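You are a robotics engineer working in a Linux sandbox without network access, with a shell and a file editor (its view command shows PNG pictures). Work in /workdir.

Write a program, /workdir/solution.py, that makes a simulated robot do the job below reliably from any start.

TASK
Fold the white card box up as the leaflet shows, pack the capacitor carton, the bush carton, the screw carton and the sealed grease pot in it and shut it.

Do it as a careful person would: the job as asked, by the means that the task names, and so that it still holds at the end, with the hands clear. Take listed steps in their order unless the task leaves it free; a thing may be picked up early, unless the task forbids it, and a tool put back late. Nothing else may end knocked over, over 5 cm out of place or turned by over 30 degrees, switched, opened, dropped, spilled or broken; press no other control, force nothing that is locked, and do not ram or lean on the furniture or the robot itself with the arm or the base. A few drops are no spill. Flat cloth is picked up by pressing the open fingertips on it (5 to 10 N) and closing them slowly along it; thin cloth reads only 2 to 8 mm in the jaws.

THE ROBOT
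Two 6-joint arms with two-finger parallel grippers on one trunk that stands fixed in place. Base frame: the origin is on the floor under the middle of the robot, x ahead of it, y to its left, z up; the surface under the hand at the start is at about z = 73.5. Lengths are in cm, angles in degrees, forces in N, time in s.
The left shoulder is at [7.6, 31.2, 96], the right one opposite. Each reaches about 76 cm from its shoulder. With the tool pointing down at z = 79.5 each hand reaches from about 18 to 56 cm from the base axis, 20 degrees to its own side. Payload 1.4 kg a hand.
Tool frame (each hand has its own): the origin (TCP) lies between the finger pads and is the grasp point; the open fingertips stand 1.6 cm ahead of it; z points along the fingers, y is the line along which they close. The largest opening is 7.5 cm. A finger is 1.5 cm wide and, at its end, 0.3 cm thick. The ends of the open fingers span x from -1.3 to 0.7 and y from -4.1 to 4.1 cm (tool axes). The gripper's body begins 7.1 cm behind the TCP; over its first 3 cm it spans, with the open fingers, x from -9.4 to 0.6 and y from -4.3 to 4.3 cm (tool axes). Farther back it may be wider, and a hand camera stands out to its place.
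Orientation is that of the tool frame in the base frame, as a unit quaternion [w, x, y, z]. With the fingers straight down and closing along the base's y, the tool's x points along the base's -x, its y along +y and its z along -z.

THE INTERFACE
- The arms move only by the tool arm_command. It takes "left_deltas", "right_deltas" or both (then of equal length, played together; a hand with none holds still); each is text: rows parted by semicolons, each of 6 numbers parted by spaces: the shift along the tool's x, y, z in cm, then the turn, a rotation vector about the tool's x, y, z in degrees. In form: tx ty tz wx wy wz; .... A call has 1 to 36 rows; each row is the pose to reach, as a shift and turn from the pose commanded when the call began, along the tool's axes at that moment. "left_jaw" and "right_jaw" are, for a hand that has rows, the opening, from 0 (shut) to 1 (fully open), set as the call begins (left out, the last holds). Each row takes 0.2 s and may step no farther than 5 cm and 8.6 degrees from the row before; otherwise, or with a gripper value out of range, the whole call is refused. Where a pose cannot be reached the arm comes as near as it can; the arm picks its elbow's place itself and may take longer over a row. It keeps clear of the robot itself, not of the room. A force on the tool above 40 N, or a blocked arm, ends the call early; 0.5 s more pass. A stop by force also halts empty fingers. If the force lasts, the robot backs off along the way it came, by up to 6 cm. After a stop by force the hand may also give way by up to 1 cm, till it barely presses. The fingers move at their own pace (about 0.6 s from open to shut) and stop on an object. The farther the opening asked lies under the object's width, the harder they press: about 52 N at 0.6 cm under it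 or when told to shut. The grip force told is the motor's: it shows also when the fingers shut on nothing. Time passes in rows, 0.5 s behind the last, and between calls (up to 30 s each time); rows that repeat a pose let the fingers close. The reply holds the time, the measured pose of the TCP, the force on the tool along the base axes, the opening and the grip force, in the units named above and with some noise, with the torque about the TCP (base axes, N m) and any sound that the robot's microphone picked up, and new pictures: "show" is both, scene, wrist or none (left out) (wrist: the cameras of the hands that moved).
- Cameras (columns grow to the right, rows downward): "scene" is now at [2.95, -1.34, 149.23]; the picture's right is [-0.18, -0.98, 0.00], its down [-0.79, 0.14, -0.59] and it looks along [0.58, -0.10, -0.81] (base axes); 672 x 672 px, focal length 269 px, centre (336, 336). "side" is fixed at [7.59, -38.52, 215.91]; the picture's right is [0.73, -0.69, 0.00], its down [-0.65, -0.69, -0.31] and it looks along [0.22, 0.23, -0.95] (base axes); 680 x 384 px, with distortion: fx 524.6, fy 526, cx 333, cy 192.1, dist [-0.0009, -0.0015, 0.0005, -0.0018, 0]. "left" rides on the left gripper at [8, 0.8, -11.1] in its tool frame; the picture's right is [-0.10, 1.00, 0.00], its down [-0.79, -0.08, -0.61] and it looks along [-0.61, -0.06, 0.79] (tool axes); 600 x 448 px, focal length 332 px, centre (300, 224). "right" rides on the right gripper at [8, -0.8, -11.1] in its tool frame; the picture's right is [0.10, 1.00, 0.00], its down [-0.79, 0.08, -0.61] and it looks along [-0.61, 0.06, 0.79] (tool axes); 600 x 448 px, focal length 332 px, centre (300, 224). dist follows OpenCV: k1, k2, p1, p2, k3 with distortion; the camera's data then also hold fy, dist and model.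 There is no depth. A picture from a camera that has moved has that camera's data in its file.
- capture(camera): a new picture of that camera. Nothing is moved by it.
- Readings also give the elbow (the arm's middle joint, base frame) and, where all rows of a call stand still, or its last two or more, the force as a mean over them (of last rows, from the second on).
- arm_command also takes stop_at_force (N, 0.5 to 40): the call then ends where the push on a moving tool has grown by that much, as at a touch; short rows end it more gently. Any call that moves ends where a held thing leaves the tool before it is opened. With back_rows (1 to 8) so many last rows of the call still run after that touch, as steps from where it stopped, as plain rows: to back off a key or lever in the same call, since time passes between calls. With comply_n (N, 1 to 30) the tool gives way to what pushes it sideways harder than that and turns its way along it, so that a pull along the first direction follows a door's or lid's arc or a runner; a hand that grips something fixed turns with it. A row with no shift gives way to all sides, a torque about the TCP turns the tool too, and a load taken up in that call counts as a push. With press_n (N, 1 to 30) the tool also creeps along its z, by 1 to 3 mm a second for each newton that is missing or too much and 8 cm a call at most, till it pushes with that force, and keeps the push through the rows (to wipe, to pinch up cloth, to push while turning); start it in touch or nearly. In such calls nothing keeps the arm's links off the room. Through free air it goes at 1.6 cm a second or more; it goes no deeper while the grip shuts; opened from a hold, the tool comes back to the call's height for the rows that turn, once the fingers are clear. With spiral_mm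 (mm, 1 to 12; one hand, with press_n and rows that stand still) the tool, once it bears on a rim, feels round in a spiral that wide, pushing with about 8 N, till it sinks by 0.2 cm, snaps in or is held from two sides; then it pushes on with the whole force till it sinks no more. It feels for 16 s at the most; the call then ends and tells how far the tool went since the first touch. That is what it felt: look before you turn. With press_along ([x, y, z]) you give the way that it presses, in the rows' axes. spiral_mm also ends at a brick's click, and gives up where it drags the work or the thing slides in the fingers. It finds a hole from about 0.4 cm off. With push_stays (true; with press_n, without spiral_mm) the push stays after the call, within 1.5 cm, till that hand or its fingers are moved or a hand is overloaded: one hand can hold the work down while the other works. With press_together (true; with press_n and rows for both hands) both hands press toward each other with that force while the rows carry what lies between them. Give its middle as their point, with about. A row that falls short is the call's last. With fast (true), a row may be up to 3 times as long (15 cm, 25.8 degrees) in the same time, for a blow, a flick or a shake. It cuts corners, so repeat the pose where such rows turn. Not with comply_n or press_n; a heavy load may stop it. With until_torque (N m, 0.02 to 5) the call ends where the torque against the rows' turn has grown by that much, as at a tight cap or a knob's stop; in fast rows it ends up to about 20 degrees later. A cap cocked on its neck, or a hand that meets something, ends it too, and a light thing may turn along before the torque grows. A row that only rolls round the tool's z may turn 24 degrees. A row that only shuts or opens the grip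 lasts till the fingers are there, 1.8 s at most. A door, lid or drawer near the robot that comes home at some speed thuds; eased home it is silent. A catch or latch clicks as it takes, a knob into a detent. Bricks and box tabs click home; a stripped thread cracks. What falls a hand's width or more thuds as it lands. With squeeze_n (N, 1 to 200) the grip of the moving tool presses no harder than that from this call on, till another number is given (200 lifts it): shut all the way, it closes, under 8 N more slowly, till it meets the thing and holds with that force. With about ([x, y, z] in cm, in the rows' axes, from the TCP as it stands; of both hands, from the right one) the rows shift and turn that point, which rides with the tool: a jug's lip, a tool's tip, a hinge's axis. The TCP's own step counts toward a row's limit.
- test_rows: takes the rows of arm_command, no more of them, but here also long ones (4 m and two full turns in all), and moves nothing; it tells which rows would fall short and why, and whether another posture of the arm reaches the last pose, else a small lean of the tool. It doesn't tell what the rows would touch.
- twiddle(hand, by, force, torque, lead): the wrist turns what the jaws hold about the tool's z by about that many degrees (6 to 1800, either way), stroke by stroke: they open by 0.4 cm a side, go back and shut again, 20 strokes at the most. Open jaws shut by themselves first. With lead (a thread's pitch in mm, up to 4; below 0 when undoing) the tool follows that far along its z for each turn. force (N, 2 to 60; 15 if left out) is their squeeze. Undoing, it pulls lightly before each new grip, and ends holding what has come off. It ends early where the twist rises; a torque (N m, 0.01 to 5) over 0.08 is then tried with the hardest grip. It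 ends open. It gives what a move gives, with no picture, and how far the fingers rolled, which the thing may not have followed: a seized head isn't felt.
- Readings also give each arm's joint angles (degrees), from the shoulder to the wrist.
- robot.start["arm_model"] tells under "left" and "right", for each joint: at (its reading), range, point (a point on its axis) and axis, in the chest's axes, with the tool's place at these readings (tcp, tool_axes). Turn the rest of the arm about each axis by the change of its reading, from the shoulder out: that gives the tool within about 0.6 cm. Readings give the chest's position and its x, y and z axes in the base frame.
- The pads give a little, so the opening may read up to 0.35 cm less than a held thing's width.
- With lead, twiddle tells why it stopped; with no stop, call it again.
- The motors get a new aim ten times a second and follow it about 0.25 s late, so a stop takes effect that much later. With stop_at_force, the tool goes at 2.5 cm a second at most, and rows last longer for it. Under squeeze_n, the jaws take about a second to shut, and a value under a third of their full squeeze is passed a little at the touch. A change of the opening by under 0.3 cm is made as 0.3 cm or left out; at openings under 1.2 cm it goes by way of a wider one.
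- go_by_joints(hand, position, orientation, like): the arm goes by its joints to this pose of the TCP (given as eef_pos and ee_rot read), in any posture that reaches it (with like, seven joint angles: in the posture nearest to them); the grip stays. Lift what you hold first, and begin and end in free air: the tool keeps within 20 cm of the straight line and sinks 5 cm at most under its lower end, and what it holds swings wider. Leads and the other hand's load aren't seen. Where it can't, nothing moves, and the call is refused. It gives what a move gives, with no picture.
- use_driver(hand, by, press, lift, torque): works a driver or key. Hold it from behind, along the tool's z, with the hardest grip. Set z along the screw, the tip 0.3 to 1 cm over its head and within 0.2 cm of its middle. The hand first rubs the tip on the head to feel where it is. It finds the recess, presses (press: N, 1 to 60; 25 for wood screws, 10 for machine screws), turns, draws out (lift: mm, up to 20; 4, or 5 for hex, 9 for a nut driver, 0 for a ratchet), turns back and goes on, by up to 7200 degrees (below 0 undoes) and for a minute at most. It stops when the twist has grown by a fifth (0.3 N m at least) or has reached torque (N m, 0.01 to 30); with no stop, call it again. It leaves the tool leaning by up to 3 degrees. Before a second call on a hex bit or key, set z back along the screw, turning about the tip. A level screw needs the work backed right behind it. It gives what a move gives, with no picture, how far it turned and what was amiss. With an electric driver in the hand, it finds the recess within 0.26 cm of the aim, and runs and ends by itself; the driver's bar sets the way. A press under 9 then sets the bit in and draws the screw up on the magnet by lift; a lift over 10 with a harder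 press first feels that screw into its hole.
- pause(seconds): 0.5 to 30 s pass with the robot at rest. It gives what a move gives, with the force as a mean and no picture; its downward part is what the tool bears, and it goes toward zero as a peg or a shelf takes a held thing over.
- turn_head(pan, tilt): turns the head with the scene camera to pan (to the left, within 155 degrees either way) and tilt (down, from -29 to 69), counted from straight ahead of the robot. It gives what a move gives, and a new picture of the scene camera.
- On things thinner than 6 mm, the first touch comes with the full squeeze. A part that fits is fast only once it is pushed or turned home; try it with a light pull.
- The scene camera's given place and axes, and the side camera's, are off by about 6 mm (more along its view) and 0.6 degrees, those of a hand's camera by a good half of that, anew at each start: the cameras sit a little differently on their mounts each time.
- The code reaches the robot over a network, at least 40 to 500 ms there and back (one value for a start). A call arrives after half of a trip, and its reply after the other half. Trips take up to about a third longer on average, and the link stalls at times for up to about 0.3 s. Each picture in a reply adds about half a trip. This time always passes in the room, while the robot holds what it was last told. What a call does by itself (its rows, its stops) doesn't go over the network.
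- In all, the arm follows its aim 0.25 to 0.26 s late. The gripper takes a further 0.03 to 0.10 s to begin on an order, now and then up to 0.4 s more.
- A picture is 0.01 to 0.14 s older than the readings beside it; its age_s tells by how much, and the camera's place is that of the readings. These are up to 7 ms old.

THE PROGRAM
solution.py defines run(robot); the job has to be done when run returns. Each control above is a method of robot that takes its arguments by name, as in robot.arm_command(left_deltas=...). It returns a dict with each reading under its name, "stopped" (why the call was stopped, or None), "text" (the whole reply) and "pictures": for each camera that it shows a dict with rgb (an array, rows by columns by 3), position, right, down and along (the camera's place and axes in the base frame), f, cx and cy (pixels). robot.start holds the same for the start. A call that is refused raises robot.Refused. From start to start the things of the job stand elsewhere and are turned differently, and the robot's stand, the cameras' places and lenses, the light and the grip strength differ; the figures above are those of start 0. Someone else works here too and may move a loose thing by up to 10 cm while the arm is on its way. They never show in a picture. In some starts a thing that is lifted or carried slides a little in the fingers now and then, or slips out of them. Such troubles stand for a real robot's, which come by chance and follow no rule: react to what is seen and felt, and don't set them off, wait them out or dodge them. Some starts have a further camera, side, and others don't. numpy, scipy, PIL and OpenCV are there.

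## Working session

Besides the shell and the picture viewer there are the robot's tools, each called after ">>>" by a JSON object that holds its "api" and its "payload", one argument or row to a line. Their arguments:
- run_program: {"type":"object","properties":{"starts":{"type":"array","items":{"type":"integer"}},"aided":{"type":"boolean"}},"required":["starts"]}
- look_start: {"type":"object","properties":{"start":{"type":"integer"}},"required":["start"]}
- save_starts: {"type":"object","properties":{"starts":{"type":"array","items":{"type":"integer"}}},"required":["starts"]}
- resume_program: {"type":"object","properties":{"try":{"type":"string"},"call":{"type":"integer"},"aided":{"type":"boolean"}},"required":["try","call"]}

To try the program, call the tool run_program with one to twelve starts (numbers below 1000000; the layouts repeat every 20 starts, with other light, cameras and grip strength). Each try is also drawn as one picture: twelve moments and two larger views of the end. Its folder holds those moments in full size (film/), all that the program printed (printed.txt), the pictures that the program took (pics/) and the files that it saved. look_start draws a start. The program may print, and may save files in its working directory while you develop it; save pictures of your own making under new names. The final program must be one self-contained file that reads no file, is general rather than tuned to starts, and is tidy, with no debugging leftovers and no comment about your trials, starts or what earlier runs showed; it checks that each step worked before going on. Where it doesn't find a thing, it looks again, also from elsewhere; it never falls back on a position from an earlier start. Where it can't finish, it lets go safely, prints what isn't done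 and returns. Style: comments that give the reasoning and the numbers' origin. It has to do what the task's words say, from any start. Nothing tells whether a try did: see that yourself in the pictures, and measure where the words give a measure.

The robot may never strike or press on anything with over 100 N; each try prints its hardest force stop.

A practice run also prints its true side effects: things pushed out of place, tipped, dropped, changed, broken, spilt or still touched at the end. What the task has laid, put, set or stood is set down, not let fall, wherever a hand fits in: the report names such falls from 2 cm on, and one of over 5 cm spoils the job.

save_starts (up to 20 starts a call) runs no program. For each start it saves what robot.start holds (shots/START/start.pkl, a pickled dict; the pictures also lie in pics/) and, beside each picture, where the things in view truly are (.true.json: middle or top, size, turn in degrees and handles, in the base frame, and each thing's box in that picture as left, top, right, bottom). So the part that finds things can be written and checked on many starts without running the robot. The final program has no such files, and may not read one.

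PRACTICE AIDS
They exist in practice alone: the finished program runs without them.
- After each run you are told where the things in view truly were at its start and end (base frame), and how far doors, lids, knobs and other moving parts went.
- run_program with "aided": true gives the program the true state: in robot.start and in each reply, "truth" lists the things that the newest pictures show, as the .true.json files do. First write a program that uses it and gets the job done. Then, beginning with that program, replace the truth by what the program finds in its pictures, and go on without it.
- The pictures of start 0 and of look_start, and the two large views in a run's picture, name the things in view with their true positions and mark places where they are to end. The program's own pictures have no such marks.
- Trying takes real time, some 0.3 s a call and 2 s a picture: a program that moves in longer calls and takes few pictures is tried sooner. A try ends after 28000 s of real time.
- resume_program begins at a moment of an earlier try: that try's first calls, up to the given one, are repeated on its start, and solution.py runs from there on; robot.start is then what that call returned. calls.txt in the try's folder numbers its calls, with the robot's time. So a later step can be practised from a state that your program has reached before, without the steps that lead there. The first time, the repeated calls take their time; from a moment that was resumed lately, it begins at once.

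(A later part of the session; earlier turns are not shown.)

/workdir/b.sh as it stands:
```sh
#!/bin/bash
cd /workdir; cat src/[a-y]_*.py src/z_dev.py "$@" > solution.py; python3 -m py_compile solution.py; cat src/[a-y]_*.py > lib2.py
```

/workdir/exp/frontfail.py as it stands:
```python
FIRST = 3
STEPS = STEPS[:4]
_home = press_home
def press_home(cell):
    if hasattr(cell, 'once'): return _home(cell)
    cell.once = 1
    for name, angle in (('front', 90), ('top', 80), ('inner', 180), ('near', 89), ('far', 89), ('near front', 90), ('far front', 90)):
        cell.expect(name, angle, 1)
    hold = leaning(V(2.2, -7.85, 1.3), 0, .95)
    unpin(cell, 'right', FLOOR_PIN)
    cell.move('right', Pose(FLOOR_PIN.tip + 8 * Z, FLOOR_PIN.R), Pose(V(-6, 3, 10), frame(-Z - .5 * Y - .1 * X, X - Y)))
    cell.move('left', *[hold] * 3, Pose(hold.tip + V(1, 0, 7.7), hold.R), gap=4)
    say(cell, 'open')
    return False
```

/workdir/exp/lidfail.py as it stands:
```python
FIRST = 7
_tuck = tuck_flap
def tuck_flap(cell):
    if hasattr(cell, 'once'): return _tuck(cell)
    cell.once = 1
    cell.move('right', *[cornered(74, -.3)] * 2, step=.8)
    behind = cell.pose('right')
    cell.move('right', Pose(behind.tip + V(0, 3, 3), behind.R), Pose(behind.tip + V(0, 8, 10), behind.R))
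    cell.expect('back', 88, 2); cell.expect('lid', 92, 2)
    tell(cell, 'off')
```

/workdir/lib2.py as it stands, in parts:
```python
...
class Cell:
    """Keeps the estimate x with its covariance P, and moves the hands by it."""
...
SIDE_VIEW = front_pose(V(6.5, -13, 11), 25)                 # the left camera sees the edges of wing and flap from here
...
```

```bash
cd /workdir && sed -n '/ roll lead/,$p' runs/092_start46/log.txt | cut -c1-170
```

```text
337 roll lead [-7.31  7.79] g 5.31 [ 3. -4.  2.] front 83 top 5 inner 67 near 86 far 84 nf 90 ff 88
340 74 90 [ 1.  0. -1.] lead [-6.44  7.25] g 4.65 [ 2. -4.  1.] front 88 top 6 inner 75 near 86 far 84 nf 90 ff 89
342 75 102 [ 1.  0. -2.] lead [-5.93  6.42] g 4.92 [ 5. -8.  3.] front 90 top 9 inner 88 near 86 far 84 nf 90 ff 90
344 76 114 [ 1.  0. -2.] lead [-5.77  5.6 ] g 4.62 [ 3. -6.  4.] front 90 top 11 inner 105 near 86 far 84 nf 90 ff 91
347 80 126 [ 1. -1. -3.] lead [-5.5   4.32] g 4.14 [ 4. -7.  3.] front 90 top 11 inner 122 near 86 far 84 nf 90 ff 90
349 85 138 [ 1. -1. -3.] lead [-5.73  3.51] g 3.39 [ 3. -5.  5.] front 90 top 11 inner 133 near 86 far 85 nf 90 ff 90
   ! 351 stopped in row 2 (left hand): the held thing left the tool; the commanded pose is now the  []
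353 88 152 [ 1. -0. -5.] lead [-6.49  2.54] g 2.67 [-3.  4.  9.] front 90 top 24 inner 150 near 86 far 86 nf 90 ff 90
356 shut lead [-8.22  2.33] g 0.84 [ 6. -9.  7.] front 91 top 57 inner 179 near 88 far 88 nf 90 ff 90
362 open lead [-6.63  8.54] g 4.02 [ 5. -9. -2.] front 87 top 37 inner 140 near 88 far 88 nf 89 ff 89
Trouble with the front wall: the tabs did not click
===== 364 the front wall [front 90/52 top 80/27 inner 180/100 near 89/86 nf 90/88 nb 90/89 far 89/85 ff 90/88 fb 90/90] boxerr 3.2 -0.9 0.0 m84
369 recognise ['68 0.35', '72 0.35', '70 0.55', '112 0.65', '59 0.80'] [front 49/52 top 28/27 inner 103/100 near 89/86 nf 90/88 nb 90/89 far 88/85 ff 90/88 fb 90/90] boxe
369 place [ 40.7 -19.5 180. ] off [ 2.02 -0.56 -1.31]
369 wall grip ('far', np.float64(88.00933574920029), 1, 0) room 18
371 approach: look failed [front 49/52 top 28/27 inner 103/100 near 89/86 nf 90/88 nb 90/89 far 88/85 ff 90/88 fb 90/90] boxerr 0.7 -0.0 0.3 m80
381 place [ 40.7 -19.5 180. ] off [ 0.09 -0.12 -0.03]
381 wall grip ('far', 91, 1, 0) room 18
386 wall grip ('near', 91, -1, 0) room 18
395 pin right [-3.14  3.46 19.2 ] [3.19 2.36 0.11]
395 [front 51/52 top 27/27 inner 101/100 near 87/86 nf 88/88 nb 89/89 far 85/85 ff 89/88 fb 90/90] boxerr 0.2 -0.0 -0.0 m183
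398 roll lead [-9.96  8.22] g 7.5 [ 4. -3.  3.] front 52 top 27 inner 100 near 86 far 85 nf 88 ff 88
401 52 94 [-0.  0. -0.] lead [-8.9   7.24] g 4.83 [-1.  1.  0.] front 52 top 27 inner 100 near 86 far 85 nf 88 ff 88
403 64 94 [ 0.  1. -0.] lead [-7.51  7.09] g 4.53 [ 6. -6.  5.] front 61 top 27 inner 100 near 86 far 85 nf 88 ff 88
405 74 96 [ 0.  1. -0.] lead [-6.29  6.78] g 4.53 [ 4. -7.  3.] front 70 top 27 inner 101 near 86 far 85 nf 88 ff 88
407 75 104 [ 0.  1. -1.] lead [-5.63  6.34] g 4.83 [ 3. -5.  2.] front 72 top 29 inner 106 near 86 far 85 nf 88 ff 88
411 76 114 [ 1.  0. -3.] lead [-5.53  5.58] g 4.83 [ 5. -9.  7.] front 73 top 31 inner 113 near 86 far 86 nf 88 ff 89
413 80 126 [ 1.  0. -2.] lead [-5.44  4.12] g 4.32 [ 3. -5.  2.] front 82 top 34 inner 129 near 89 far 89 nf 89 ff 89
415 85 138 [ 1.  0. -2.] lead [-5.59  3.11] g 3.51 [ 2. -6.  2.] front 87 top 38 inner 141 near 88 far 88 nf 89 ff 89
417 88 152 [ 1.  0. -2.] lead [-6.27  2.34] g 2.7 [ 2. -3.  4.] front 89 top 41 inner 153 near 86 far 86 nf 90 ff 90
419 shut lead [-8.09  2.2 ] g 0.84 [-4.  7.  3.] front 91 top 57 inner 179 near 88 far 88 nf 90 ff 90
429 pressed 0 [-5.86 -9.31  5.67] [ 2.  0. 24.] lead [-7.75  1.59] g 0.87 [-0. -4.  1.] front 90 top 60 inner 180 near 88 far 88 nf 90 ff 90
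431 eased 0 lead [-7.39  1.57] g 1.29 [ 0. -2.  2.] front 90 top 69 inner 175 near 88 far 88 nf 90 ff 90
435 pressed 0 [-5.61 -9.34  5.4 ] [ 1.  0. 26.] lead [-7.73  1.52] g 0.9 [-1.  0.  1.] front 90 top 72 inner 180 near 88 far 88 nf 90 ff 90
   ! 436  ['heard: click, click']
437 eased 2 lead [-7.55  1.39] g 1.29 [ 0. -1. -0.] front 90 top 80 inner 179 near 89 far 89 nf 90 ff 90
440 open lead [-6.33  8.83] g 3.99 [-4.  8. -2.] front 90 top 80 inner 179 near 89 far 89 nf 90 ff 90
The box is folded, packed and shut.
```

```bash
cd /workdir && grep -h ' roll lead' runs/08[67]*/log.txt | awk '{print $(NF-12), $(NF-10), $(NF-8)}' | tr '\n' ';'; echo
./b.sh
```

```text
13 7 105;75 5 77;75 7 76;75 7 78;78 6 76;74 8 74;85 6 66;88 7 65;85 6 64;77 6 73;82 6 68;74 7 78;52 33 107;78 5 76;80 5 70;79 6 72;82 6 69;
```

>>> {"api": "run_program", "payload": {
  "starts": [100,101,102,103,104,105,106,107,108,109,110,111],
  "aided": true
}}

```text
start 100: the program ran to its end; ended at 529 s after 266 calls; force stops 1, the hardest at 42 N; side effects: none; picture: runs/093_start100/film.png
truly, at the start (base frame, cm): white card box middle [50.9, -21.1, 73.6], turned 151.0 degrees; capacitor carton middle [58.8, 26.7, 75.8], turned -54.0 degrees; white card box inside top [50.8, -21.2, 73.8], turned 151.0 degrees; bush carton middle [58.0, 17.5, 75.7], turned -54.0 degrees; screw carton middle [49.8, 20.3, 75.6], turned -54.0 degrees; sealed grease pot middle [49.8, 11.7, 75.7], turned -54.0 degrees; white card box right side middle [40.6, -15.3, 73.6], turned to 0.0 degrees (shut 90.0, open 0.0); white card box right front ear middle [46.1, -5.5, 73.6], turned to -0.0 degrees (shut 90.0, open 0.0); white card box right back ear middle [35.1, -25.1, 73.6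], turned to 0.0 degrees (shut 90.0, open 0.0); white card box front wall middle [56.4, -11.2, 73.6], turned to -0.0 degrees (shut 90.0, open 0.0); white card box wall top middle [57.9, -8.6, 73.6], turned to -0.0 degrees (shut 90.0, open 0.0); white card box back wall middle [45.3, -30.9, 73.6], turned to -0.0 degrees (shut 90.0, open 0.0); white card box right lid wing middle [30.5, -35.4, 73.6], turned to 0.0 degrees (shut 90.0, open 0.0); white card box inner wall middle [59.3, -6.0, 73.6], turned to -0.0 degrees (shut 90.0, open 0.0); white card box lid middle [40.1, -40.4, 73.6], turned to -0.0 degrees (shut 90.0, open 0.0); white card box left side middle [61.2, -26.9, 73.6], turned to -0.0 degrees (shut 90.0, open 0.0)
truly, at the end (base frame, cm): white card box middle [47.5, -23.2, 73.7], turned 152.0 degrees; capacitor carton middle [58.8, 26.7, 75.8], turned -54.0 degrees; white card box inside top [47.5, -23.3, 73.8], turned 152.0 degrees; bush carton middle [58.0, 17.5, 75.7], turned -54.0 degrees; screw carton middle [49.8, 20.3, 75.6], turned -54.0 degrees; sealed grease pot middle [49.8, 11.7, 75.7], turned -54.0 degrees; white card box left side middle [56.3, -27.8, 76.2], turned to 73.3 degrees (shut 90.0, open 0.0); white card box back wall middle [42.3, -33.2, 73.7], turned to -0.0 degrees (shut 90.0, open 0.0); white card box front wall middle [52.8, -13.1, 73.7], turned to 0.0 degrees (shut 90.0, open 0.0); white card box right side middle [37.1, -17.7, 73.7], turned to 0.0 degrees (shut 90.0, open 0.0); white card box left back ear middle [51.1, -37.8, 76.2], turned to -1.0 degrees (shut 90.0, open 0.0); white card box left front ear middle [61.6, -17.8, 76.2], turned to -1.0 degrees (shut 90.0, open 0.0); white card box wall top middle [54.2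, -10.5, 73.7], turned to -0.0 degrees (shut 90.0, open 0.0); white card box right back ear middle [31.9, -27.6, 73.7], turned to 0.0 degrees (shut 90.0, open 0.0); white card box right front ear middle [42.3, -7.7, 73.7], turned to 0.0 degrees (shut 90.0, open 0.0); white card box inner wall middle [55.6, -7.9, 73.7], turned to -0.0 degrees (shut 90.0, open 0.0)
truly, parts that move: white card box right side turns from 90 (shut) to 0 (open) degrees: 0 at the start, 0 to 0 on the way, 0 at the end; white card box right front ear turns from 90 (shut) to 0 (open) degrees: -0 at the start, -0 to 0.1 on the way, 0 at the end; white card box right back ear turns from 90 (shut) to 0 (open) degrees: 0 at the start, 0 to 0 on the way, 0 at the end; white card box front wall turns from 90 (shut) to 0 (open) degrees: -0 at the start, -0 to 0.2 on the way, 0 at the end; white card box wall top turns from 90 (shut) to 0 (open) degrees: -0 at the start, -0 to -0 on the way, -0 at the end; white card box back wall turns from 90 (shut) to 0 (open) degrees: -0 at the start, -0 to 0.1 on the way, -0 at the end; white card box right lid wing turns from 90 (shut) to 0 (open) degrees: 0 at the start, 0 to 0 on the way, 0 at the end; white card box inner wall turns from 90 (shut) to 0 (open) degrees: -0 at the start, -0 to -0 on the way, -0 at the end

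start 101: the program ran to its end; ended at 1248 s after 634 calls; force stops 0; side effects: none; picture: runs/093_start101/film.png
truly, at the start (base frame, cm): white card box middle [37.6, -16.0, 73.6], turned 172.0 degrees; capacitor carton middle [46.7, 17.5, 75.8], turned -127.0 degrees; white card box inside top [37.5, -16.1, 73.8], turned 172.0 degrees; bush carton middle [37.7, 15.5, 75.7], turned -127.0 degrees; screw carton middle [38.0, 24.1, 75.6], turned -127.0 degrees; sealed grease pot middle [29.8, 21.5, 75.7], turned -127.0 degrees; white card box front wall middle [39.1, -4.8, 73.6], turned to -0.0 degrees (shut 90.0, open 0.0); white card box right front ear middle [27.4, -3.2, 73.6], turned to -0.0 degrees (shut 90.0, open 0.0); white card box right side middle [25.9, -14.3, 73.6], turned to -0.0 degrees (shut 90.0, open 0.0); white card box wall top middle [39.6, -1.8, 73.6], turned to -0.0 degrees (shut 90.0, open 0.0); white card box inner wall middle [40.0, 1.1, 73.6], turned to -0.0 degrees (shut 90.0, open 0.0); white card box left front ear middle [50.8, -6.5, 73.6], turned to -0.0 degrees (shut 90.0, open 0.0); white card box back wall middle [36.0, -27.2, 73.6], turned to -0.0 degrees (shut 90.0, open 0.0); white card box left side middle [49.3, -17.6, 73.6], turned to 0.0 degrees (shut 90.0, open 0.0); white card box right back ear middle [24.3, -25.5, 73.6], turned to 0.0 degrees (shut 90.0, open 0.0); spares board middle [38.6, 19.2, 74.1], turned -127.0 degrees
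truly, at the end (base frame, cm): white card box middle [39.0, -8.4, 73.6], turned -177.0 degrees; capacitor carton middle [35.2, -6.2, 74.9], turned 154.0 degrees; white card box inside top [39.0, -8.6, 73.8], turned -177.0 degrees; bush carton middle [35.3, -12.8, 74.8], turned 168.0 degrees; screw carton middle [43.1, -5.3, 74.7], turned 93.0 degrees; sealed grease pot middle [42.4, -11.5, 74.8], turned -122.0 degrees; white card box right back ear middle [33.1, -17.0, 76.3], turned to 89.6 degrees (shut 90.0, open 0.0); spares board middle [38.6, 19.2, 74.1], turned -127.0 degrees; white card box back wall middle [39.4, -17.1, 76.3], turned to 87.6 degrees (shut 90.0, open 0.0); white card box left back ear middle [45.6, -16.4, 76.3], turned to 89.6 degrees (shut 90.0, open 0.0); white card box right lid wing middle [30.3, -9.2, 77.0], turned to 89.3 degrees (shut 90.0, open 0.0)
truly, parts that move: white card box front wall turns from 90 (shut) to 0 (open) degrees: -0 at the start, -0.1 to 90.6 on the way, 89.6 at the end; white card box right front ear turns from 90 (shut) to 0 (open) degrees: -0 at the start, -23.9 to 164.4 on the way, 89.6 at the end; white card box right side turns from 90 (shut) to 0 (open) degrees: -0 at the start, -0 to 146.9 on the way, 89.2 at the end; white card box wall top turns from 90 (shut) to 0 (open) degrees: -0 at the start, -0.1 to 83 on the way, 79.3 at the end; white card box inner wall turns from 90 (shut) to 0 (open) degrees: -0 at the start, -0 to 124.9 on the way, 99.7 at the end; white card box left front ear turns from 90 (shut) to 0 (open) degrees: -0 at the start, -15.9 to 164.3 on the way, 89.6 at the end; white card box back wall turns from 90 (shut) to 0 (open) degrees: -0 at the start, -1 to 90.5 on the way, 87.6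 at the end; white card box left side turns from 90 (shut) to 0 (open) degrees: 0 at the start, 0 to 143.8 on the way, 88.9 at the end

start 102: the program ran to its end; ended at 1162 s after 649 calls; force stops 0; side effects: none; picture: runs/093_start102/film.png
truly, at the start (base frame, cm): white card box middle [47.4, -18.6, 73.6], turned -168.0 degrees; capacitor carton middle [50.1, 13.9, 75.8], turned 177.0 degrees; white card box inside top [47.4, -18.8, 73.8], turned -168.0 degrees; bush carton middle [43.4, 20.2, 75.7], turned 177.0 degrees; screw carton middle [50.6, 24.9, 75.6], turned 177.0 degrees; sealed grease pot middle [43.9, 30.2, 75.7], turned 177.0 degrees; white card box right front ear middle [33.5, -10.0, 73.6], turned to -0.0 degrees (shut 90.0, open 0.0); white card box wall top middle [44.4, -4.6, 73.6], turned to -0.0 degrees (shut 90.0, open 0.0); white card box front wall middle [45.0, -7.5, 73.6], turned to -0.0 degrees (shut 90.0, open 0.0); white card box inner wall middle [43.8, -1.7, 73.6], turned to -0.0 degrees (shut 90.0, open 0.0); white card box right side middle [35.8, -21.0, 73.6], turned to 0.0 degrees (shut 90.0, open 0.0); white card box left front ear middle [56.6, -5.2, 73.6], turned to -0.0 degrees (shut 90.0, open 0.0); white card box right back ear middle [38.2, -32.1, 73.6], turned to 0.0 degrees (shut 90.0, open 0.0); white card box left side middle [58.9, -16.2, 73.6], turned to 0.0 degrees (shut 90.0, open 0.0); white card box back wall middle [49.7, -29.7, 73.6], turned to -0.0 degrees (shut 90.0, open 0.0); spares board middle [47.0, 21.6, 74.1], turned 177.0 degrees
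truly, at the end (base frame, cm): white card box middle [39.2, -8.0, 73.6], turned -176.0 degrees; capacitor carton middle [35.0, -5.8, 74.9], turned 153.0 degrees; bush carton middle [35.2, -12.4, 74.8], turned 169.0 degrees; screw carton middle [43.3, -4.9, 74.7], turned 94.0 degrees; sealed grease pot middle [42.6, -11.2, 74.9], turned 179.0 degrees; white card box right back ear middle [33.6, -16.7, 76.3], turned to 89.6 degrees (shut 90.0, open 0.0); white card box back wall middle [39.8, -16.7, 76.3], turned to 87.5 degrees (shut 90.0, open 0.0); spares board middle [47.0, 21.6, 74.1], turned 177.0 degrees; white card box left back ear middle [46.0, -15.8, 76.3], turned to 89.6 degrees (shut 90.0, open 0.0); white card box right lid wing middle [30.5, -8.9, 77.1], turned to 89.1 degrees (shut 90.0, open 0.0)
truly, parts that move: white card box right front ear turns from 90 (shut) to 0 (open) degrees: -0 at the start, -25.6 to 164.8 on the way, 89.6 at the end; white card box wall top turns from 90 (shut) to 0 (open) degrees: -0 at the start, -1.2 to 80.1 on the way, 76.8 at the end; white card box front wall turns from 90 (shut) to 0 (open) degrees: -0 at the start, -0.6 to 90.6 on the way, 89.6 at the end; white card box inner wall turns from 90 (shut) to 0 (open) degrees: -0 at the start, -0 to 125.5 on the way, 102.3 at the end; white card box right side turns from 90 (shut) to 0 (open) degrees: 0 at the start, 0 to 147.8 on the way, 89.1 at the end; white card box left front ear turns from 90 (shut) to 0 (open) degrees: -0 at the start, -25.4 to 164.7 on the way, 89.6 at the end; white card box right back ear turns from 90 (shut) to 0 (open) degrees: 0 at the start, -25.8 to 167.5 on the way, 89.6 at the end; white card box left side turns from 90 (shut) to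 0 (open) degrees: 0 at the start, 0 to 146.6 on the way, 88.8 at the end

start 103: the program ran to its end; ended at 1427 s after 687 calls; force stops 5, the hardest at 47 N; side effects: none; picture: runs/093_start103/film.png
truly, at the start (base frame, cm): white card box middle [35.9, -12.2, 73.6], turned 179.0 degrees; capacitor carton middle [47.0, 20.0, 75.8], turned -112.0 degrees; white card box inside top [35.9, -12.4, 73.8], turned 179.0 degrees; bush carton middle [38.8, 15.7, 75.7], turned -112.0 degrees; screw carton middle [36.7, 24.1, 75.6], turned -112.0 degrees; sealed grease pot middle [29.5, 19.4, 75.7], turned -112.0 degrees; spares board middle [38.7, 19.5, 74.1], turned -112.0 degrees; white card box right front ear middle [24.2, -0.7, 73.6], turned to -0.0 degrees (shut 90.0, open 0.0); white card box front wall middle [36.0, -0.9, 73.6], turned to -0.0 degrees (shut 90.0, open 0.0); white card box wall top middle [36.1, 2.1, 73.6], turned to -0.0 degrees (shut 90.0, open 0.0); white card box right side middle [24.0, -12.0, 73.6], turned to 0.0 degrees (shut 90.0, open 0.0); white card box inner wall middle [36.1, 5.1, 73.6], turned to -0.0 degrees (shut 90.0, open 0.0); white card box left front ear middle [47.8, -1.1, 73.6], turned to -0.0 degrees (shut 90.0, open 0.0); white card box right back ear middle [23.9, -23.2, 73.6], turned to 0.0 degrees (shut 90.0, open 0.0); white card box left side middle [47.7, -12.4, 73.6], turned to 0.0 degrees (shut 90.0, open 0.0); white card box back wall middle [35.7, -23.5, 73.6], turned to -0.0 degrees (shut 90.0, open 0.0)
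truly, at the end (base frame, cm): white card box middle [39.7, -9.7, 73.6], turned -178.0 degrees; capacitor carton middle [36.4, -7.8, 74.9], turned -28.0 degrees; white card box inside top [39.7, -9.9, 73.8], turned -178.0 degrees; bush carton middle [36.1, -14.1, 74.8], turned -12.0 degrees; screw carton middle [43.9, -5.7, 74.7], turned -92.0 degrees; sealed grease pot middle [42.7, -9.5, 75.7], turned 99.0 degrees; white card box right back ear middle [33.7, -18.3, 76.3], turned to 89.6 degrees (shut 90.0, open 0.0); white card box back wall middle [40.0, -18.5, 76.3], turned to 87.5 degrees (shut 90.0, open 0.0); spares board middle [38.7, 19.5, 74.1], turned -112.0 degrees; white card box left back ear middle [46.2, -17.8, 76.3], turned to 89.6 degrees (shut 90.0, open 0.0); white card box right lid wing middle [31.0, -10.4, 77.2], turned to 89.8 degrees (shut 90.0, open 0.0); white card box lid middle [39.7, -10.5, 79.2], turned to 90.6 degrees (shut 90.0, open 0.0); white card box right side middle [30.5, -10.1, 76.3], turned to 89.1 degrees (shut 90.0, open 0.0)
truly, parts that move: white card box right front ear turns from 90 (shut) to 0 (open) degrees: -0 at the start, -17.9 to 162.5 on the way, 89.6 at the end; white card box front wall turns from 90 (shut) to 0 (open) degrees: -0 at the start, -0.4 to 90.6 on the way, 89.6 at the end; white card box wall top turns from 90 (shut) to 0 (open) degrees: -0 at the start, -0.5 to 80.9 on the way, 77.1 at the end; white card box right side turns from 90 (shut) to 0 (open) degrees: 0 at the start, 0 to 143 on the way, 89.1 at the end; white card box inner wall turns from 90 (shut) to 0 (open) degrees: -0 at the start, -0 to 125.9 on the way, 101.9 at the end; white card box left front ear turns from 90 (shut)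 to 0 (open) degrees: -0 at the start, -22.1 to 163.4 on the way, 89.6 at the end; white card box right back ear turns from 90 (shut) to 0 (open) degrees: 0 at the start, -17.8 to 166.8 on the way, 89.6 at the end; white card box left side turns from 90 (shut) to 0 (open) degrees: 0 at the start, 0 to 146.4 on the way, 88.8 at the end

start 104: the program ran to its end; ended at 1343 s after 651 calls; force stops 0; side effects: none; picture: runs/093_start104/film.png
truly, at the start (base frame, cm): white card box middle [32.1, -14.6, 73.6], turned -179.0 degrees; capacitor carton middle [29.1, 11.8, 75.8], turned 157.0 degrees; white card box inside top [32.1, -14.8, 73.8], turned -179.0 degrees; bush carton middle [25.0, 20.1, 75.7], turned 157.0 degrees; screw carton middle [33.4, 21.9, 75.6], turned 157.0 degrees; sealed grease pot middle [28.9, 29.3, 75.7], turned 157.0 degrees; white card box front wall middle [31.8, -3.3, 73.6], turned to -0.0 degrees (shut 90.0, open 0.0); spares board middle [28.8, 20.1, 74.1], turned 157.0 degrees; white card box wall top middle [31.7, -0.3, 73.6], turned to -0.0 degrees (shut 90.0, open 0.0); white card box inner wall middle [31.7, 2.7, 73.6], turned to -0.0 degrees (shut 90.0, open 0.0); white card box left side middle [43.9, -14.3, 73.6], turned to 0.0 degrees (shut 90.0, open 0.0); white card box left front ear middle [43.6, -3.1, 73.6], turned to -0.0 degrees (shut 90.0, open 0.0); white card box right side middle [20.3, -14.9, 73.6], turned to 0.0 degrees (shut 90.0, open 0.0); white card box right front ear middle [20.0, -3.6, 73.6], turned to -0.0 degrees (shut 90.0, open 0.0); white card box back wall middle [32.4, -25.9, 73.6], turned to -0.0 degrees (shut 90.0, open 0.0); white card box left back ear middle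 [44.2, -25.6, 73.6], turned to 0.0 degrees (shut 90.0, open 0.0)
truly, at the end (base frame, cm): white card box middle [39.3, -8.6, 73.6], turned -177.0 degrees; capacitor carton middle [35.1, -6.2, 74.9], turned 154.0 degrees; bush carton middle [35.2, -13.0, 74.8], turned -132.0 degrees; screw carton middle [43.1, -5.5, 74.7], turned 93.0 degrees; sealed grease pot middle [42.6, -11.7, 74.9], turned 159.0 degrees; spares board middle [28.8, 20.1, 74.1], turned 157.0 degrees; white card box right back ear middle [33.5, -17.3, 76.3], turned to 89.6 degrees (shut 90.0, open 0.0); white card box back wall middle [39.8, -17.4, 76.3], turned to 87.6 degrees (shut 90.0, open 0.0); white card box left back ear middle [46.0, -16.6, 76.3], turned to 89.6 degrees (shut 90.0, open 0.0); white card box right lid wing middle [30.6, -9.5, 77.0], turned to 89.6 degrees (shut 90.0, open 0.0); white card box lid middle [39.3, -9.4, 79.1], turned to 91.3 degrees (shut 90.0, open 0.0); white card box right side middle [30.1, -9.2, 76.3], turned to 89.2 degrees (shut 90.0, open 0.0)
truly, parts that move: white card box front wall turns from 90 (shut) to 0 (open) degrees: -0 at the start, -0.1 to 90.6 on the way, 89.6 at the end; white card box wall top turns from 90 (shut) to 0 (open) degrees: -0 at the start, -0.1 to 81.8 on the way, 78.2 at the end; white card box inner wall turns from 90 (shut) to 0 (open) degrees: -0 at the start, -0 to 124.2 on the way, 100.8 at the end; white card box left side turns from 90 (shut) to 0 (open) degrees: 0 at the start, 0 to 142.6 on the way, 89.2 at the end; white card box left front ear turns from 90 (shut) to 0 (open) degrees: -0 at the start, -17 to 164.8 on the way, 89.6 at the end; white card box right side turns from 90 (shut) to 0 (open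) degrees: 0 at the start, 0 to 143.9 on the way, 89.2 at the end; white card box right front ear turns from 90 (shut) to 0 (open) degrees: -0 at the start, -15.7 to 163.9 on the way, 89.6 at the end; white card box back wall turns from 90 (shut) to 0 (open) degrees: -0 at the start, -0.6 to 90.5 on the way, 87.6 at the end

start 105: the program ran to its end; ended at 1194 s after 633 calls; force stops 0; side effects: none; picture: runs/093_start105/film.png
truly, at the start (base frame, cm): white card box middle [41.6, -18.5, 73.6], turned -171.0 degrees; capacitor carton middle [58.9, 30.7, 75.8], turned -7.0 degrees; white card box inside top [41.6, -18.7, 73.8], turned -171.0 degrees; bush carton middle [65.2, 24.0, 75.7], turned -7.0 degrees; screw carton middle [57.6, 19.8, 75.6], turned -7.0 degrees; sealed grease pot middle [64.0, 14.0, 75.7], turned -7.0 degrees; white card box right front ear middle [28.1, -9.2, 73.6], turned to -0.0 degrees (shut 90.0, open 0.0); white card box front wall middle [39.8, -7.3, 73.6], turned to -0.0 degrees (shut 90.0, open 0.0); white card box wall top middle [39.3, -4.4, 73.6], turned to -0.0 degrees (shut 90.0, open 0.0); white card box inner wall middle [38.9, -1.5, 73.6], turned to -0.0 degrees (shut 90.0, open 0.0); white card box right side middle [29.9, -20.4, 73.6], turned to 0.0 degrees (shut 90.0, open 0.0); white card box left front ear middle [51.4, -5.6, 73.6], turned to -0.0 degrees (shut 90.0, open 0.0); white card box left side middle [53.2, -16.7, 73.6], turned to 0.0 degrees (shut 90.0, open 0.0); white card box right back ear middle [31.7, -31.5, 73.6], turned to 0.0 degrees (shut 90.0, open 0.0); white card box back wall middle [43.3, -29.7, 73.6], turned to -0.0 degrees (shut 90.0, open 0.0); white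 card box left back ear middle [55.0, -27.8, 73.6], turned to 0.0 degrees (shut 90.0, open 0.0)
truly, at the end (base frame, cm): white card box middle [39.4, -8.1, 73.6], turned -177.0 degrees; capacitor carton middle [35.4, -5.7, 74.9], turned -27.0 degrees; bush carton middle [35.3, -12.0, 74.8], turned -87.0 degrees; screw carton middle [43.5, -5.0, 74.7], turned -87.0 degrees; sealed grease pot middle [42.9, -11.3, 74.9], turned -91.0 degrees; white card box right back ear middle [33.5, -16.8, 76.3], turned to 89.5 degrees (shut 90.0, open 0.0); white card box back wall middle [39.8, -16.9, 76.3], turned to 87.5 degrees (shut 90.0, open 0.0); white card box left back ear middle [46.0, -16.2, 76.3], turned to 89.5 degrees (shut 90.0, open 0.0); white card box right lid wing middle [30.7, -8.8, 77.2], turned to 91.6 degrees (shut 90.0, open 0.0)
truly, parts that move: white card box right front ear turns from 90 (shut) to 0 (open) degrees: -0 at the start, -11.1 to 166.8 on the way, 89.6 at the end; white card box front wall turns from 90 (shut) to 0 (open) degrees: -0 at the start, -0.1 to 90.6 on the way, 89.6 at the end; white card box wall top turns from 90 (shut) to 0 (open) degrees: -0 at the start, -0.1 to 83.3 on the way, 79.8 at the end; white card box inner wall turns from 90 (shut) to 0 (open) degrees: -0 at the start, -0 to 125.2 on the way, 99.3 at the end; white card box right side turns from 90 (shut) to 0 (open) degrees: 0 at the start, 0 to 140.1 on the way, 89.1 at the end; white card box left front ear turns from 90 (shut) to 0 (open) degrees: -0 at the start, -28.3 to 163.6 on the way, 89.6 at the end; white card box left side turns from 90 (shut) to 0 (open) degrees: 0 at the start, 0 to 148.6 on the way, 88.9 at the end; white card box right back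 ear turns from 90 (shut) to 0 (open) degrees: 0 at the start, -11.1 to 170.2 on the way, 89.5 at the end

start 106: the program ran to its end; ended at 1173 s after 651 calls; force stops 0; side effects: none; picture: runs/093_start106/film.png
truly, at the start (base frame, cm): white card box middle [46.7, -27.6, 73.6], turned -171.0 degrees; capacitor carton middle [59.6, 12.2, 75.8], turned -109.0 degrees; white card box inside top [46.7, -27.8, 73.8], turned -171.0 degrees; bush carton middle [51.7, 7.6, 75.7], turned -109.0 degrees; screw carton middle [49.3, 15.9, 75.6], turned -109.0 degrees; sealed grease pot middle [42.2, 10.9, 75.7], turned -109.0 degrees; white card box right side middle [35.0, -29.4, 73.6], turned to 0.0 degrees (shut 90.0, open 0.0); white card box right front ear middle [33.3, -18.3, 73.6], turned to -0.0 degrees (shut 90.0, open 0.0); white card box front wall middle [45.0, -16.4, 73.6], turned to -0.0 degrees (shut 90.0, open 0.0); white card box wall top middle [44.5, -13.5, 73.6], turned to -0.0 degrees (shut 90.0, open 0.0); white card box inner wall middle [44.1, -10.6, 73.6], turned to -0.0 degrees (shut 90.0, open 0.0); white card box right back ear middle [36.7, -40.5, 73.6], turned to 0.0 degrees (shut 90.0, open 0.0); white card box back wall middle [48.4, -38.8, 73.6], turned to -0.0 degrees (shut 90.0, open 0.0); white card box left side middle [58.4, -25.8, 73.6], turned to 0.0 degrees (shut 90.0, open 0.0); white card box left front ear middle [56.6, -14.7, 73.6], turned to -0.0 degrees (shut 90.0, open 0.0); white card box left back ear middle [60.1, -37.0, 73.6], turned to 0.0 degrees (shut 90.0, open 0.0)
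truly, at the end (base frame, cm): white card box middle [38.9, -8.6, 73.6], turned -178.0 degrees; capacitor carton middle [35.3, -6.5, 74.9], turned -72.0 degrees; white card box inside top [38.9, -8.8, 73.8], turned -178.0 degrees; bush carton middle [34.8, -12.9, 74.8], turned -89.0 degrees; screw carton middle [43.1, -6.6, 74.7], turned -88.0 degrees; sealed grease pot middle [42.1, -12.4, 74.9], turned -81.0 degrees; white card box right back ear middle [33.0, -17.2, 76.3], turned to 89.6 degrees (shut 90.0, open 0.0); white card box back wall middle [39.2, -17.4, 76.3], turned to 87.6 degrees (shut 90.0, open 0.0); white card box left back ear middle [45.5, -16.7, 76.3], turned to 89.6 degrees (shut 90.0, open 0.0); white card box right lid wing middle [30.4, -9.3, 77.1], turned to 94.0 degrees (shut 90.0, open 0.0); white card box lid middle [39.0, -9.4, 79.1], turned to 91.3 degrees (shut 90.0, open 0.0)
truly, parts that move: white card box right side turns from 90 (shut) to 0 (open) degrees: 0 at the start, 0 to 144 on the way, 89.2 at the end; white card box right front ear turns from 90 (shut) to 0 (open) degrees: -0 at the start, -16.2 to 170.5 on the way, 89.6 at the end; white card box front wall turns from 90 (shut) to 0 (open) degrees: -0 at the start, -0.1 to 90.6 on the way, 89.6 at the end; white card box wall top turns from 90 (shut) to 0 (open) degrees: -0 at the start, -1.3 to 80.8 on the way, 77.2 at the end; white card box inner wall turns from 90 (shut) to 0 (open) degrees: -0 at the start, -0 to 125.8 on the way, 101.9 at the end; white card box right back ear turns from 90 (shut) to 0 (open) degrees: 0 at the start, -16.3 to 166.1 on the way, 89.6 at the end; white card box back wall turns from 90 (shut) to 0 (open) degrees: -0 at the start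, -0.7 to 90.5 on the way, 87.6 at the end; white card box left side turns from 90 (shut) to 0 (open) degrees: 0 at the start, 0 to 148.1 on the way, 88.8 at the end

start 107: the program ran to its end; ended at 1269 s after 634 calls; force stops 0; side effects: none; picture: runs/093_start107/film.png
truly, at the start (base frame, cm): white card box middle [45.7, -11.3, 73.6], turned -168.0 degrees; capacitor carton middle [35.4, 13.8, 75.8], turned 93.0 degrees; white card box inside top [45.8, -11.5, 73.8], turned -168.0 degrees; bush carton middle [41.1, 21.1, 75.7], turned 93.0 degrees; screw carton middle [46.4, 14.4, 75.6], turned 93.0 degrees; sealed grease pot middle [51.1, 21.6, 75.7], turned 93.0 degrees; white card box right side middle [34.2, -13.9, 73.6], turned to 0.0 degrees (shut 90.0, open 0.0); white card box right front ear middle [31.8, -2.9, 73.6], turned to -0.0 degrees (shut 90.0, open 0.0); white card box right back ear middle [36.6, -24.8, 73.6], turned to 0.0 degrees (shut 90.0, open 0.0); white card box front wall middle [43.3, -0.3, 73.6], turned to -0.0 degrees (shut 90.0, open 0.0); white card box wall top middle [42.7, 2.6, 73.6], turned to -0.0 degrees (shut 90.0, open 0.0); white card box back wall middle [48.1, -22.4, 73.6], turned to -0.0 degrees (shut 90.0, open 0.0); white card box inner wall middle [42.1, 5.5, 73.6], turned to -0.0 degrees (shut 90.0, open 0.0); white card box right lid wing middle [40.0, -35.6, 73.6], turned to 0.0 degrees (shut 90.0, open 0.0); white card box left side middle [57.3, -8.8, 73.6], turned to 0.0 degrees (shut 90.0, open 0.0); white card box left front ear middle [54.9, 2.2, 73.6], turned to -0.0 degrees (shut 90.0, open 0.0)
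truly, at the end (base frame, cm): white card box middle [39.4, -8.7, 73.6], turned -178.0 degrees; capacitor carton middle [35.0, -6.2, 74.9], turned 152.0 degrees; white card box inside top [39.5, -8.8, 73.8], turned -178.0 degrees; bush carton middle [35.3, -13.1, 74.8], turned 167.0 degrees; screw carton middle [43.6, -5.7, 74.7], turned 92.0 degrees; sealed grease pot middle [42.8, -12.1, 74.9], turned 103.0 degrees; white card box right back ear middle [33.5, -17.2, 76.3], turned to 89.6 degrees (shut 90.0, open 0.0); white card box back wall middle [39.8, -17.4, 76.3], turned to 87.5 degrees (shut 90.0, open 0.0); spares board middle [42.8, 17.7, 74.1], turned 93.0 degrees; white card box left back ear middle [46.0, -16.7, 76.3], turned to 89.6 degrees (shut 90.0, open 0.0); white card box right lid wing middle [30.7, -9.3, 77.2], turned to 89.5 degrees (shut 90.0, open 0.0); white card box lid middle [39.5, -9.4, 79.2], turned to 90.5 degrees (shut 90.0, open 0.0)
truly, parts that move: white card box right side turns from 90 (shut) to 0 (open) degrees: 0 at the start, 0 to 139.2 on the way, 89.1 at the end; white card box right front ear turns from 90 (shut) to 0 (open) degrees: -0 at the start, -9.2 to 167.5 on the way, 89.6 at the end; white card box right back ear turns from 90 (shut) to 0 (open) degrees: 0 at the start, -9.2 to 170.2 on the way, 89.6 at the end; white card box front wall turns from 90 (shut) to 0 (open) degrees: -0 at the start, -0.3 to 90.6 on the way, 89.6 at the end; white card box wall top turns from 90 (shut) to 0 (open) degrees: -0 at the start, -0.1 to 79.7 on the way, 76.2 at the end; white card box back wall turns from 90 (shut) to 0 (open) degrees: -0 at the start, -0.6 to 90.5 on the way, 87.5 at the end; white card box inner wall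 turns from 90 (shut) to 0 (open) degrees: -0 at the start, -0 to 124.5 on the way, 102.8 at the end; white card box right lid wing turns from 90 (shut) to 0 (open) degrees: 0 at the start, 0 to 157.7 on the way, 89.5 at the end

start 108: the program ran to its end; ended at 1237 s after 639 calls; force stops 0; side effects: none; picture: runs/093_start108/film.png
truly, at the start (base frame, cm): white card box middle [40.6, -18.4, 73.6], turned -178.0 degrees; capacitor carton middle [55.3, 15.7, 75.8], turned -123.0 degrees; white card box inside top [40.6, -18.6, 73.8], turned -178.0 degrees; bush carton middle [46.4, 13.2, 75.7], turned -123.0 degrees; screw carton middle [46.1, 21.8, 75.6], turned -123.0 degrees; sealed grease pot middle [38.1, 18.7, 75.7], turned -123.0 degrees; white card box right front ear middle [28.4, -7.6, 73.6], turned to -0.0 degrees (shut 90.0, open 0.0); white card box right side middle [28.8, -18.9, 73.6], turned to -0.0 degrees (shut 90.0, open 0.0); white card box front wall middle [40.2, -7.1, 73.6], turned to -0.0 degrees (shut 90.0, open 0.0); white card box wall top middle [40.1, -4.1, 73.6], turned to -0.0 degrees (shut 90.0, open 0.0); white card box inner wall middle [40.0, -1.2, 73.6], turned to -0.0 degrees (shut 90.0, open 0.0); white card box right back ear middle [29.2, -30.1, 73.6], turned to 0.0 degrees (shut 90.0, open 0.0); white card box back wall middle [41.0, -29.8, 73.6], turned to -0.0 degrees (shut 90.0, open 0.0); white card box left front ear middle [52.0, -6.8, 73.6], turned to -0.0 degrees (shut 90.0, open 0.0); white card box left side middle [52.4, -18.0, 73.6], turned to 0.0 degrees (shut 90.0, open 0.0); white card box left back ear middle [52.8, -29.3, 73.6], turned to 0.0 degrees (shut 90.0, open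 0.0)
truly, at the end (base frame, cm): white card box middle [39.3, -9.1, 73.6], turned -177.0 degrees; capacitor carton middle [35.4, -6.9, 74.9], turned 153.0 degrees; white card box inside top [39.4, -9.2, 73.8], turned -177.0 degrees; bush carton middle [35.8, -13.6, 74.8], turned -12.0 degrees; screw carton middle [43.4, -6.1, 74.7], turned 93.0 degrees; sealed grease pot middle [42.5, -12.5, 74.9], turned -102.0 degrees; white card box back wall middle [39.8, -17.8, 76.3], turned to 87.6 degrees (shut 90.0, open 0.0); white card box left back ear middle [46.1, -17.0, 76.3], turned to 89.6 degrees (shut 90.0, open 0.0); white card box right lid wing middle [30.8, -9.9, 77.0], turned to 93.6 degrees (shut 90.0, open 0.0); spares board middle [47.1, 16.9, 74.1], turned -123.0 degrees; white card box lid middle [39.4, -9.8, 79.1], turned to 91.4 degrees (shut 90.0, open 0.0); white card box right side middle [30.2, -9.6, 76.3], turned to 89.2 degrees (shut 90.0, open 0.0)
truly, parts that move: white card box right front ear turns from 90 (shut) to 0 (open) degrees: -0 at the start, -16.7 to 165.7 on the way, 89.6 at the end; white card box right side turns from 90 (shut) to 0 (open) degrees: -0 at the start, -0 to 143.9 on the way, 89.2 at the end; white card box front wall turns from 90 (shut) to 0 (open) degrees: -0 at the start, -0.3 to 90.6 on the way, 89.6 at the end; white card box wall top turns from 90 (shut) to 0 (open) degrees: -0 at the start, -0.1 to 82.3 on the way, 78.1 at the end; white card box inner wall turns from 90 (shut) to 0 (open) degrees: -0 at the start, -0.2 to 125.6 on the way, 101 at the end; white card box right back ear turns from 90 (shut) to 0 (open) degrees: 0 at the start, -16.9 to 168.6 on the way, 89.6 at the end; white card box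 back wall turns from 90 (shut) to 0 (open) degrees: -0 at the start, -0.8 to 90.6 on the way, 87.6 at the end; white card box left front ear turns from 90 (shut) to 0 (open) degrees: -0 at the start, -21.3 to 166.2 on the way, 89.6 at the end

start 109: the program ran to its end; ended at 1245 s after 628 calls; force stops 0; side effects: none; picture: runs/093_start109/film.png
truly, at the start (base frame, cm): white card box middle [40.3, -24.7, 73.6], turned -142.0 degrees; capacitor carton middle [38.6, 25.1, 75.8], turned 16.0 degrees; white card box inside top [40.5, -24.8, 73.8], turned -142.0 degrees; bush carton middle [47.0, 21.3, 75.7], turned 16.0 degrees; screw carton middle [41.7, 14.6, 75.6], turned 16.0 degrees; sealed grease pot middle [49.8, 11.7, 75.7], turned 16.0 degrees; white card box wall top middle [31.4, -13.4, 73.6], turned to -0.0 degrees (shut 90.0, open 0.0); white card box inner wall middle [29.6, -11.1, 73.6], turned to -0.0 degrees (shut 90.0, open 0.0); white card box front wall middle [33.3, -15.8, 73.6], turned to -0.0 degrees (shut 90.0, open 0.0); white card box right front ear middle [24.1, -23.2, 73.6], turned to -0.0 degrees (shut 90.0, open 0.0); white card box left front ear middle [42.6, -8.5, 73.6], turned to -0.0 degrees (shut 90.0, open 0.0); white card box right side middle [31.1, -32.0, 73.6], turned to 0.0 degrees (shut 90.0, open 0.0); white card box left side middle [49.6, -17.3, 73.6], turned to 0.0 degrees (shut 90.0, open 0.0); white card box back wall middle [47.4, -33.5, 73.6], turned to -0.0 degrees (shut 90.0, open 0.0); white card box right back ear middle [38.1, -40.8, 73.6], turned to 0.0 degrees (shut 90.0, open 0.0); white card box left back ear middle [56.6, -26.1, 73.6], turned to 0.0 degrees (shut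 90.0, open 0.0)
truly, at the end (base frame, cm): white card box middle [39.0, -8.5, 73.6], turned -178.0 degrees; capacitor carton middle [35.4, -6.1, 74.9], turned -28.0 degrees; white card box inside top [39.0, -8.6, 73.8], turned -178.0 degrees; bush carton middle [35.0, -12.9, 74.8], turned -13.0 degrees; screw carton middle [43.2, -5.5, 74.7], turned -88.0 degrees; sealed grease pot middle [42.4, -11.8, 74.9], turned -36.0 degrees; white card box right back ear middle [33.0, -17.0, 76.3], turned to 89.7 degrees (shut 90.0, open 0.0); white card box back wall middle [39.3, -17.2, 76.3], turned to 87.6 degrees (shut 90.0, open 0.0); spares board middle [44.1, 18.9, 74.1], turned 16.0 degrees; white card box left back ear middle [45.6, -16.6, 76.3], turned to 89.7 degrees (shut 90.0, open 0.0); white card box right lid wing middle [30.4, -9.1, 77.1], turned to 91.4 degrees (shut 90.0, open 0.0)
truly, parts that move: white card box wall top turns from 90 (shut) to 0 (open) degrees: -0 at the start, -0.5 to 79.6 on the way, 75.7 at the end; white card box inner wall turns from 90 (shut) to 0 (open) degrees: -0 at the start, -0 to 125.8 on the way, 103.3 at the end; white card box front wall turns from 90 (shut) to 0 (open) degrees: -0 at the start, -0.1 to 90.6 on the way, 89.7 at the end; white card box right front ear turns from 90 (shut) to 0 (open) degrees: -0 at the start, -7.4 to 164.8 on the way, 89.6 at the end; white card box left front ear turns from 90 (shut) to 0 (open) degrees: -0 at the start, -40 to 162.8 on the way, 89.6 at the end; white card box right side turns from 90 (shut) to 0 (open) degrees: 0 at the start, 0 to 138.5 on the way, 89.1 at the end; white card box left side turns from 90 (shut) to 0 (open) degrees: 0 at the start, 0 to 151.9 on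 the way, 88.9 at the end; white card box back wall turns from 90 (shut) to 0 (open) degrees: -0 at the start, -1.3 to 90.5 on the way, 87.6 at the end

start 110: the program ran to its end; ended at 1045 s after 625 calls; force stops 0; side effects: none; picture: runs/093_start110/film.png
truly, at the start (base frame, cm): white card box middle [36.9, -18.7, 73.6], turned -173.0 degrees; capacitor carton middle [41.2, 9.3, 75.8], turned 152.0 degrees; white card box inside top [37.0, -18.9, 73.8], turned -173.0 degrees; bush carton middle [37.8, 17.8, 75.7], turned 152.0 degrees; screw carton middle [46.4, 19.0, 75.6], turned 152.0 degrees; sealed grease pot middle [42.5, 26.7, 75.7], turned 152.0 degrees; white card box front wall middle [35.5, -7.5, 73.6], turned to -0.0 degrees (shut 90.0, open 0.0); white card box wall top middle [35.1, -4.5, 73.6], turned to -0.0 degrees (shut 90.0, open 0.0); white card box right front ear middle [23.8, -9.1, 73.6], turned to -0.0 degrees (shut 90.0, open 0.0); white card box inner wall middle [34.7, -1.6, 73.6], turned to -0.0 degrees (shut 90.0, open 0.0); white card box right side middle [25.2, -20.2, 73.6], turned to 0.0 degrees (shut 90.0, open 0.0); white card box left front ear middle [47.2, -6.0, 73.6], turned to -0.0 degrees (shut 90.0, open 0.0); spares board middle [41.6, 17.5, 74.1], turned 152.0 degrees; white card box left side middle [48.7, -17.2, 73.6], turned to 0.0 degrees (shut 90.0, open 0.0); white card box back wall middle [38.4, -30.0, 73.6], turned to -0.0 degrees (shut 90.0, open 0.0); white card box right back ear middle [26.7, -31.4, 73.6], turned to 0.0 degrees (shut 90.0, open 0.0)
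truly, at the end (base frame, cm): white card box middle [39.6, -8.7, 73.6], turned -178.0 degrees; capacitor carton middle [35.7, -6.4, 74.9], turned 152.0 degrees; white card box inside top [39.6, -8.8, 73.8], turned -178.0 degrees; bush carton middle [35.8, -13.1, 74.8], turned 166.0 degrees; screw carton middle [43.9, -5.8, 74.7], turned 92.0 degrees; sealed grease pot middle [43.0, -12.4, 74.9], turned 141.0 degrees; white card box right back ear middle [33.6, -17.2, 76.3], turned to 89.6 degrees (shut 90.0, open 0.0); white card box back wall middle [39.9, -17.4, 76.3], turned to 87.6 degrees (shut 90.0, open 0.0); spares board middle [41.6, 17.5, 74.1], turned 152.0 degrees; white card box left back ear middle [46.1, -16.8, 76.3], turned to 89.6 degrees (shut 90.0, open 0.0); white card box right lid wing middle [30.9, -9.3, 77.0], turned to 89.8 degrees (shut 90.0, open 0.0); white card box lid middle [39.6, -9.4, 79.0], turned to 91.8 degrees (shut 90.0, open 0.0); white card box right side middle [30.4, -8.9, 76.3], turned to 89.2 degrees (shut 90.0, open 0.0)
truly, parts that move: white card box front wall turns from 90 (shut) to 0 (open) degrees: -0 at the start, -0.1 to 90.6 on the way, 89.6 at the end; white card box wall top turns from 90 (shut) to 0 (open) degrees: -0 at the start, -0.1 to 82.4 on the way, 78.4 at the end; white card box right front ear turns from 90 (shut) to 0 (open) degrees: -0 at the start, -10.9 to 167.6 on the way, 89.6 at the end; white card box inner wall turns from 90 (shut) to 0 (open) degrees: -0 at the start, -0 to 124.4 on the way, 100.7 at the end; white card box right side turns from 90 (shut) to 0 (open) degrees: 0 at the start, 0 to 140 on the way, 89.2 at the end; white card box left front ear turns from 90 (shut) to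 0 (open) degrees: -0 at the start, -18.5 to 165 on the way, 89.6 at the end; white card box left side turns from 90 (shut) to 0 (open) degrees: 0 at the start, 0 to 144.8 on the way, 88.9 at the end; white card box back wall turns from 90 (shut) to 0 (open) degrees: -0 at the start, -1.1 to 90.5 on the way, 87.6 at the end

start 111: the program ran to its end; ended at 1366 s after 669 calls; force stops 4, the hardest at 49 N; side effects: none; picture: runs/093_start111/film.png
truly, at the start (base frame, cm): white card box middle [35.3, -17.5, 73.6], turned -168.0 degrees; capacitor carton middle [42.2, 22.7, 75.8], turned 62.0 degrees; white card box inside top [35.3, -17.6, 73.8], turned -168.0 degrees; bush carton middle [50.8, 26.1, 75.7], turned 62.0 degrees; screw carton middle [52.0, 17.6, 75.6], turned 62.0 degrees; sealed grease pot middle [59.7, 21.5, 75.7], turned 62.0 degrees; white card box front wall middle [33.0, -6.4, 73.6], turned to -0.0 degrees (shut 90.0, open 0.0); white card box wall top middle [32.4, -3.4, 73.6], turned to -0.0 degrees (shut 90.0, open 0.0); white card box inner wall middle [31.8, -0.6, 73.6], turned to -0.0 degrees (shut 90.0, open 0.0); white card box right front ear middle [21.4, -8.8, 73.6], turned to -0.0 degrees (shut 90.0, open 0.0); white card box right side middle [23.7, -19.8, 73.6], turned to 0.0 degrees (shut 90.0, open 0.0); white card box left front ear middle [44.6, -4.1, 73.6], turned to -0.0 degrees (shut 90.0, open 0.0); white card box left side middle [46.8, -15.1, 73.6], turned to 0.0 degrees (shut 90.0, open 0.0); white card box back wall middle [37.5, -28.6, 73.6], turned to -0.0 degrees (shut 90.0, open 0.0); white card box right back ear middle [26.0, -30.9, 73.6], turned to 0.0 degrees (shut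 90.0, open 0.0); white card box left back ear middle [49.1, -26.1, 73.6], turned to 0.0 degrees (shut 90.0, open 0.0)
truly, at the end (base frame, cm): white card box middle [39.1, -8.7, 73.6], turned -178.0 degrees; capacitor carton middle [35.7, -6.8, 74.9], turned -28.0 degrees; white card box inside top [39.1, -8.8, 73.8], turned -178.0 degrees; bush carton middle [35.3, -13.0, 74.8], turned -13.0 degrees; screw carton middle [43.4, -6.3, 74.7], turned 91.0 degrees; sealed grease pot middle [42.7, -12.2, 74.9], turned 15.0 degrees; white card box right back ear middle [33.2, -17.2, 76.3], turned to 89.5 degrees (shut 90.0, open 0.0); white card box back wall middle [39.4, -17.4, 76.3], turned to 87.6 degrees (shut 90.0, open 0.0); white card box left back ear middle [45.7, -16.8, 76.3], turned to 89.5 degrees (shut 90.0, open 0.0); spares board middle [50.5, 22.3, 74.1], turned 62.0 degrees; white card box right lid wing middle [30.5, -9.3, 77.0], turned to 91.2 degrees (shut 90.0, open 0.0); white card box lid middle [39.1, -9.4, 79.1], turned to 91.5 degrees (shut 90.0, open 0.0)
truly, parts that move: white card box front wall turns from 90 (shut) to 0 (open) degrees: -0 at the start, -0.2 to 90.6 on the way, 89.6 at the end; white card box wall top turns from 90 (shut) to 0 (open) degrees: -0 at the start, -1.2 to 82 on the way, 78.4 at the end; white card box inner wall turns from 90 (shut) to 0 (open) degrees: -0 at the start, -0 to 125.9 on the way, 100.7 at the end; white card box right front ear turns from 90 (shut) to 0 (open) degrees: -0 at the start, -14.5 to 166.8 on the way, 89.6 at the end; white card box right side turns from 90 (shut) to 0 (open) degrees: 0 at the start, 0 to 143.4 on the way, 89.2 at the end; white card box left front ear turns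 from 90 (shut) to 0 (open) degrees: -0 at the start, -29.5 to 162.2 on the way, 89.6 at the end; white card box left side turns from 90 (shut) to 0 (open) degrees: 0 at the start, 0 to 149 on the way, 89 at the end; white card box back wall turns from 90 (shut) to 0 (open) degrees: -0 at the start, -0.6 to 90.5 on the way, 87.6 at the end
```

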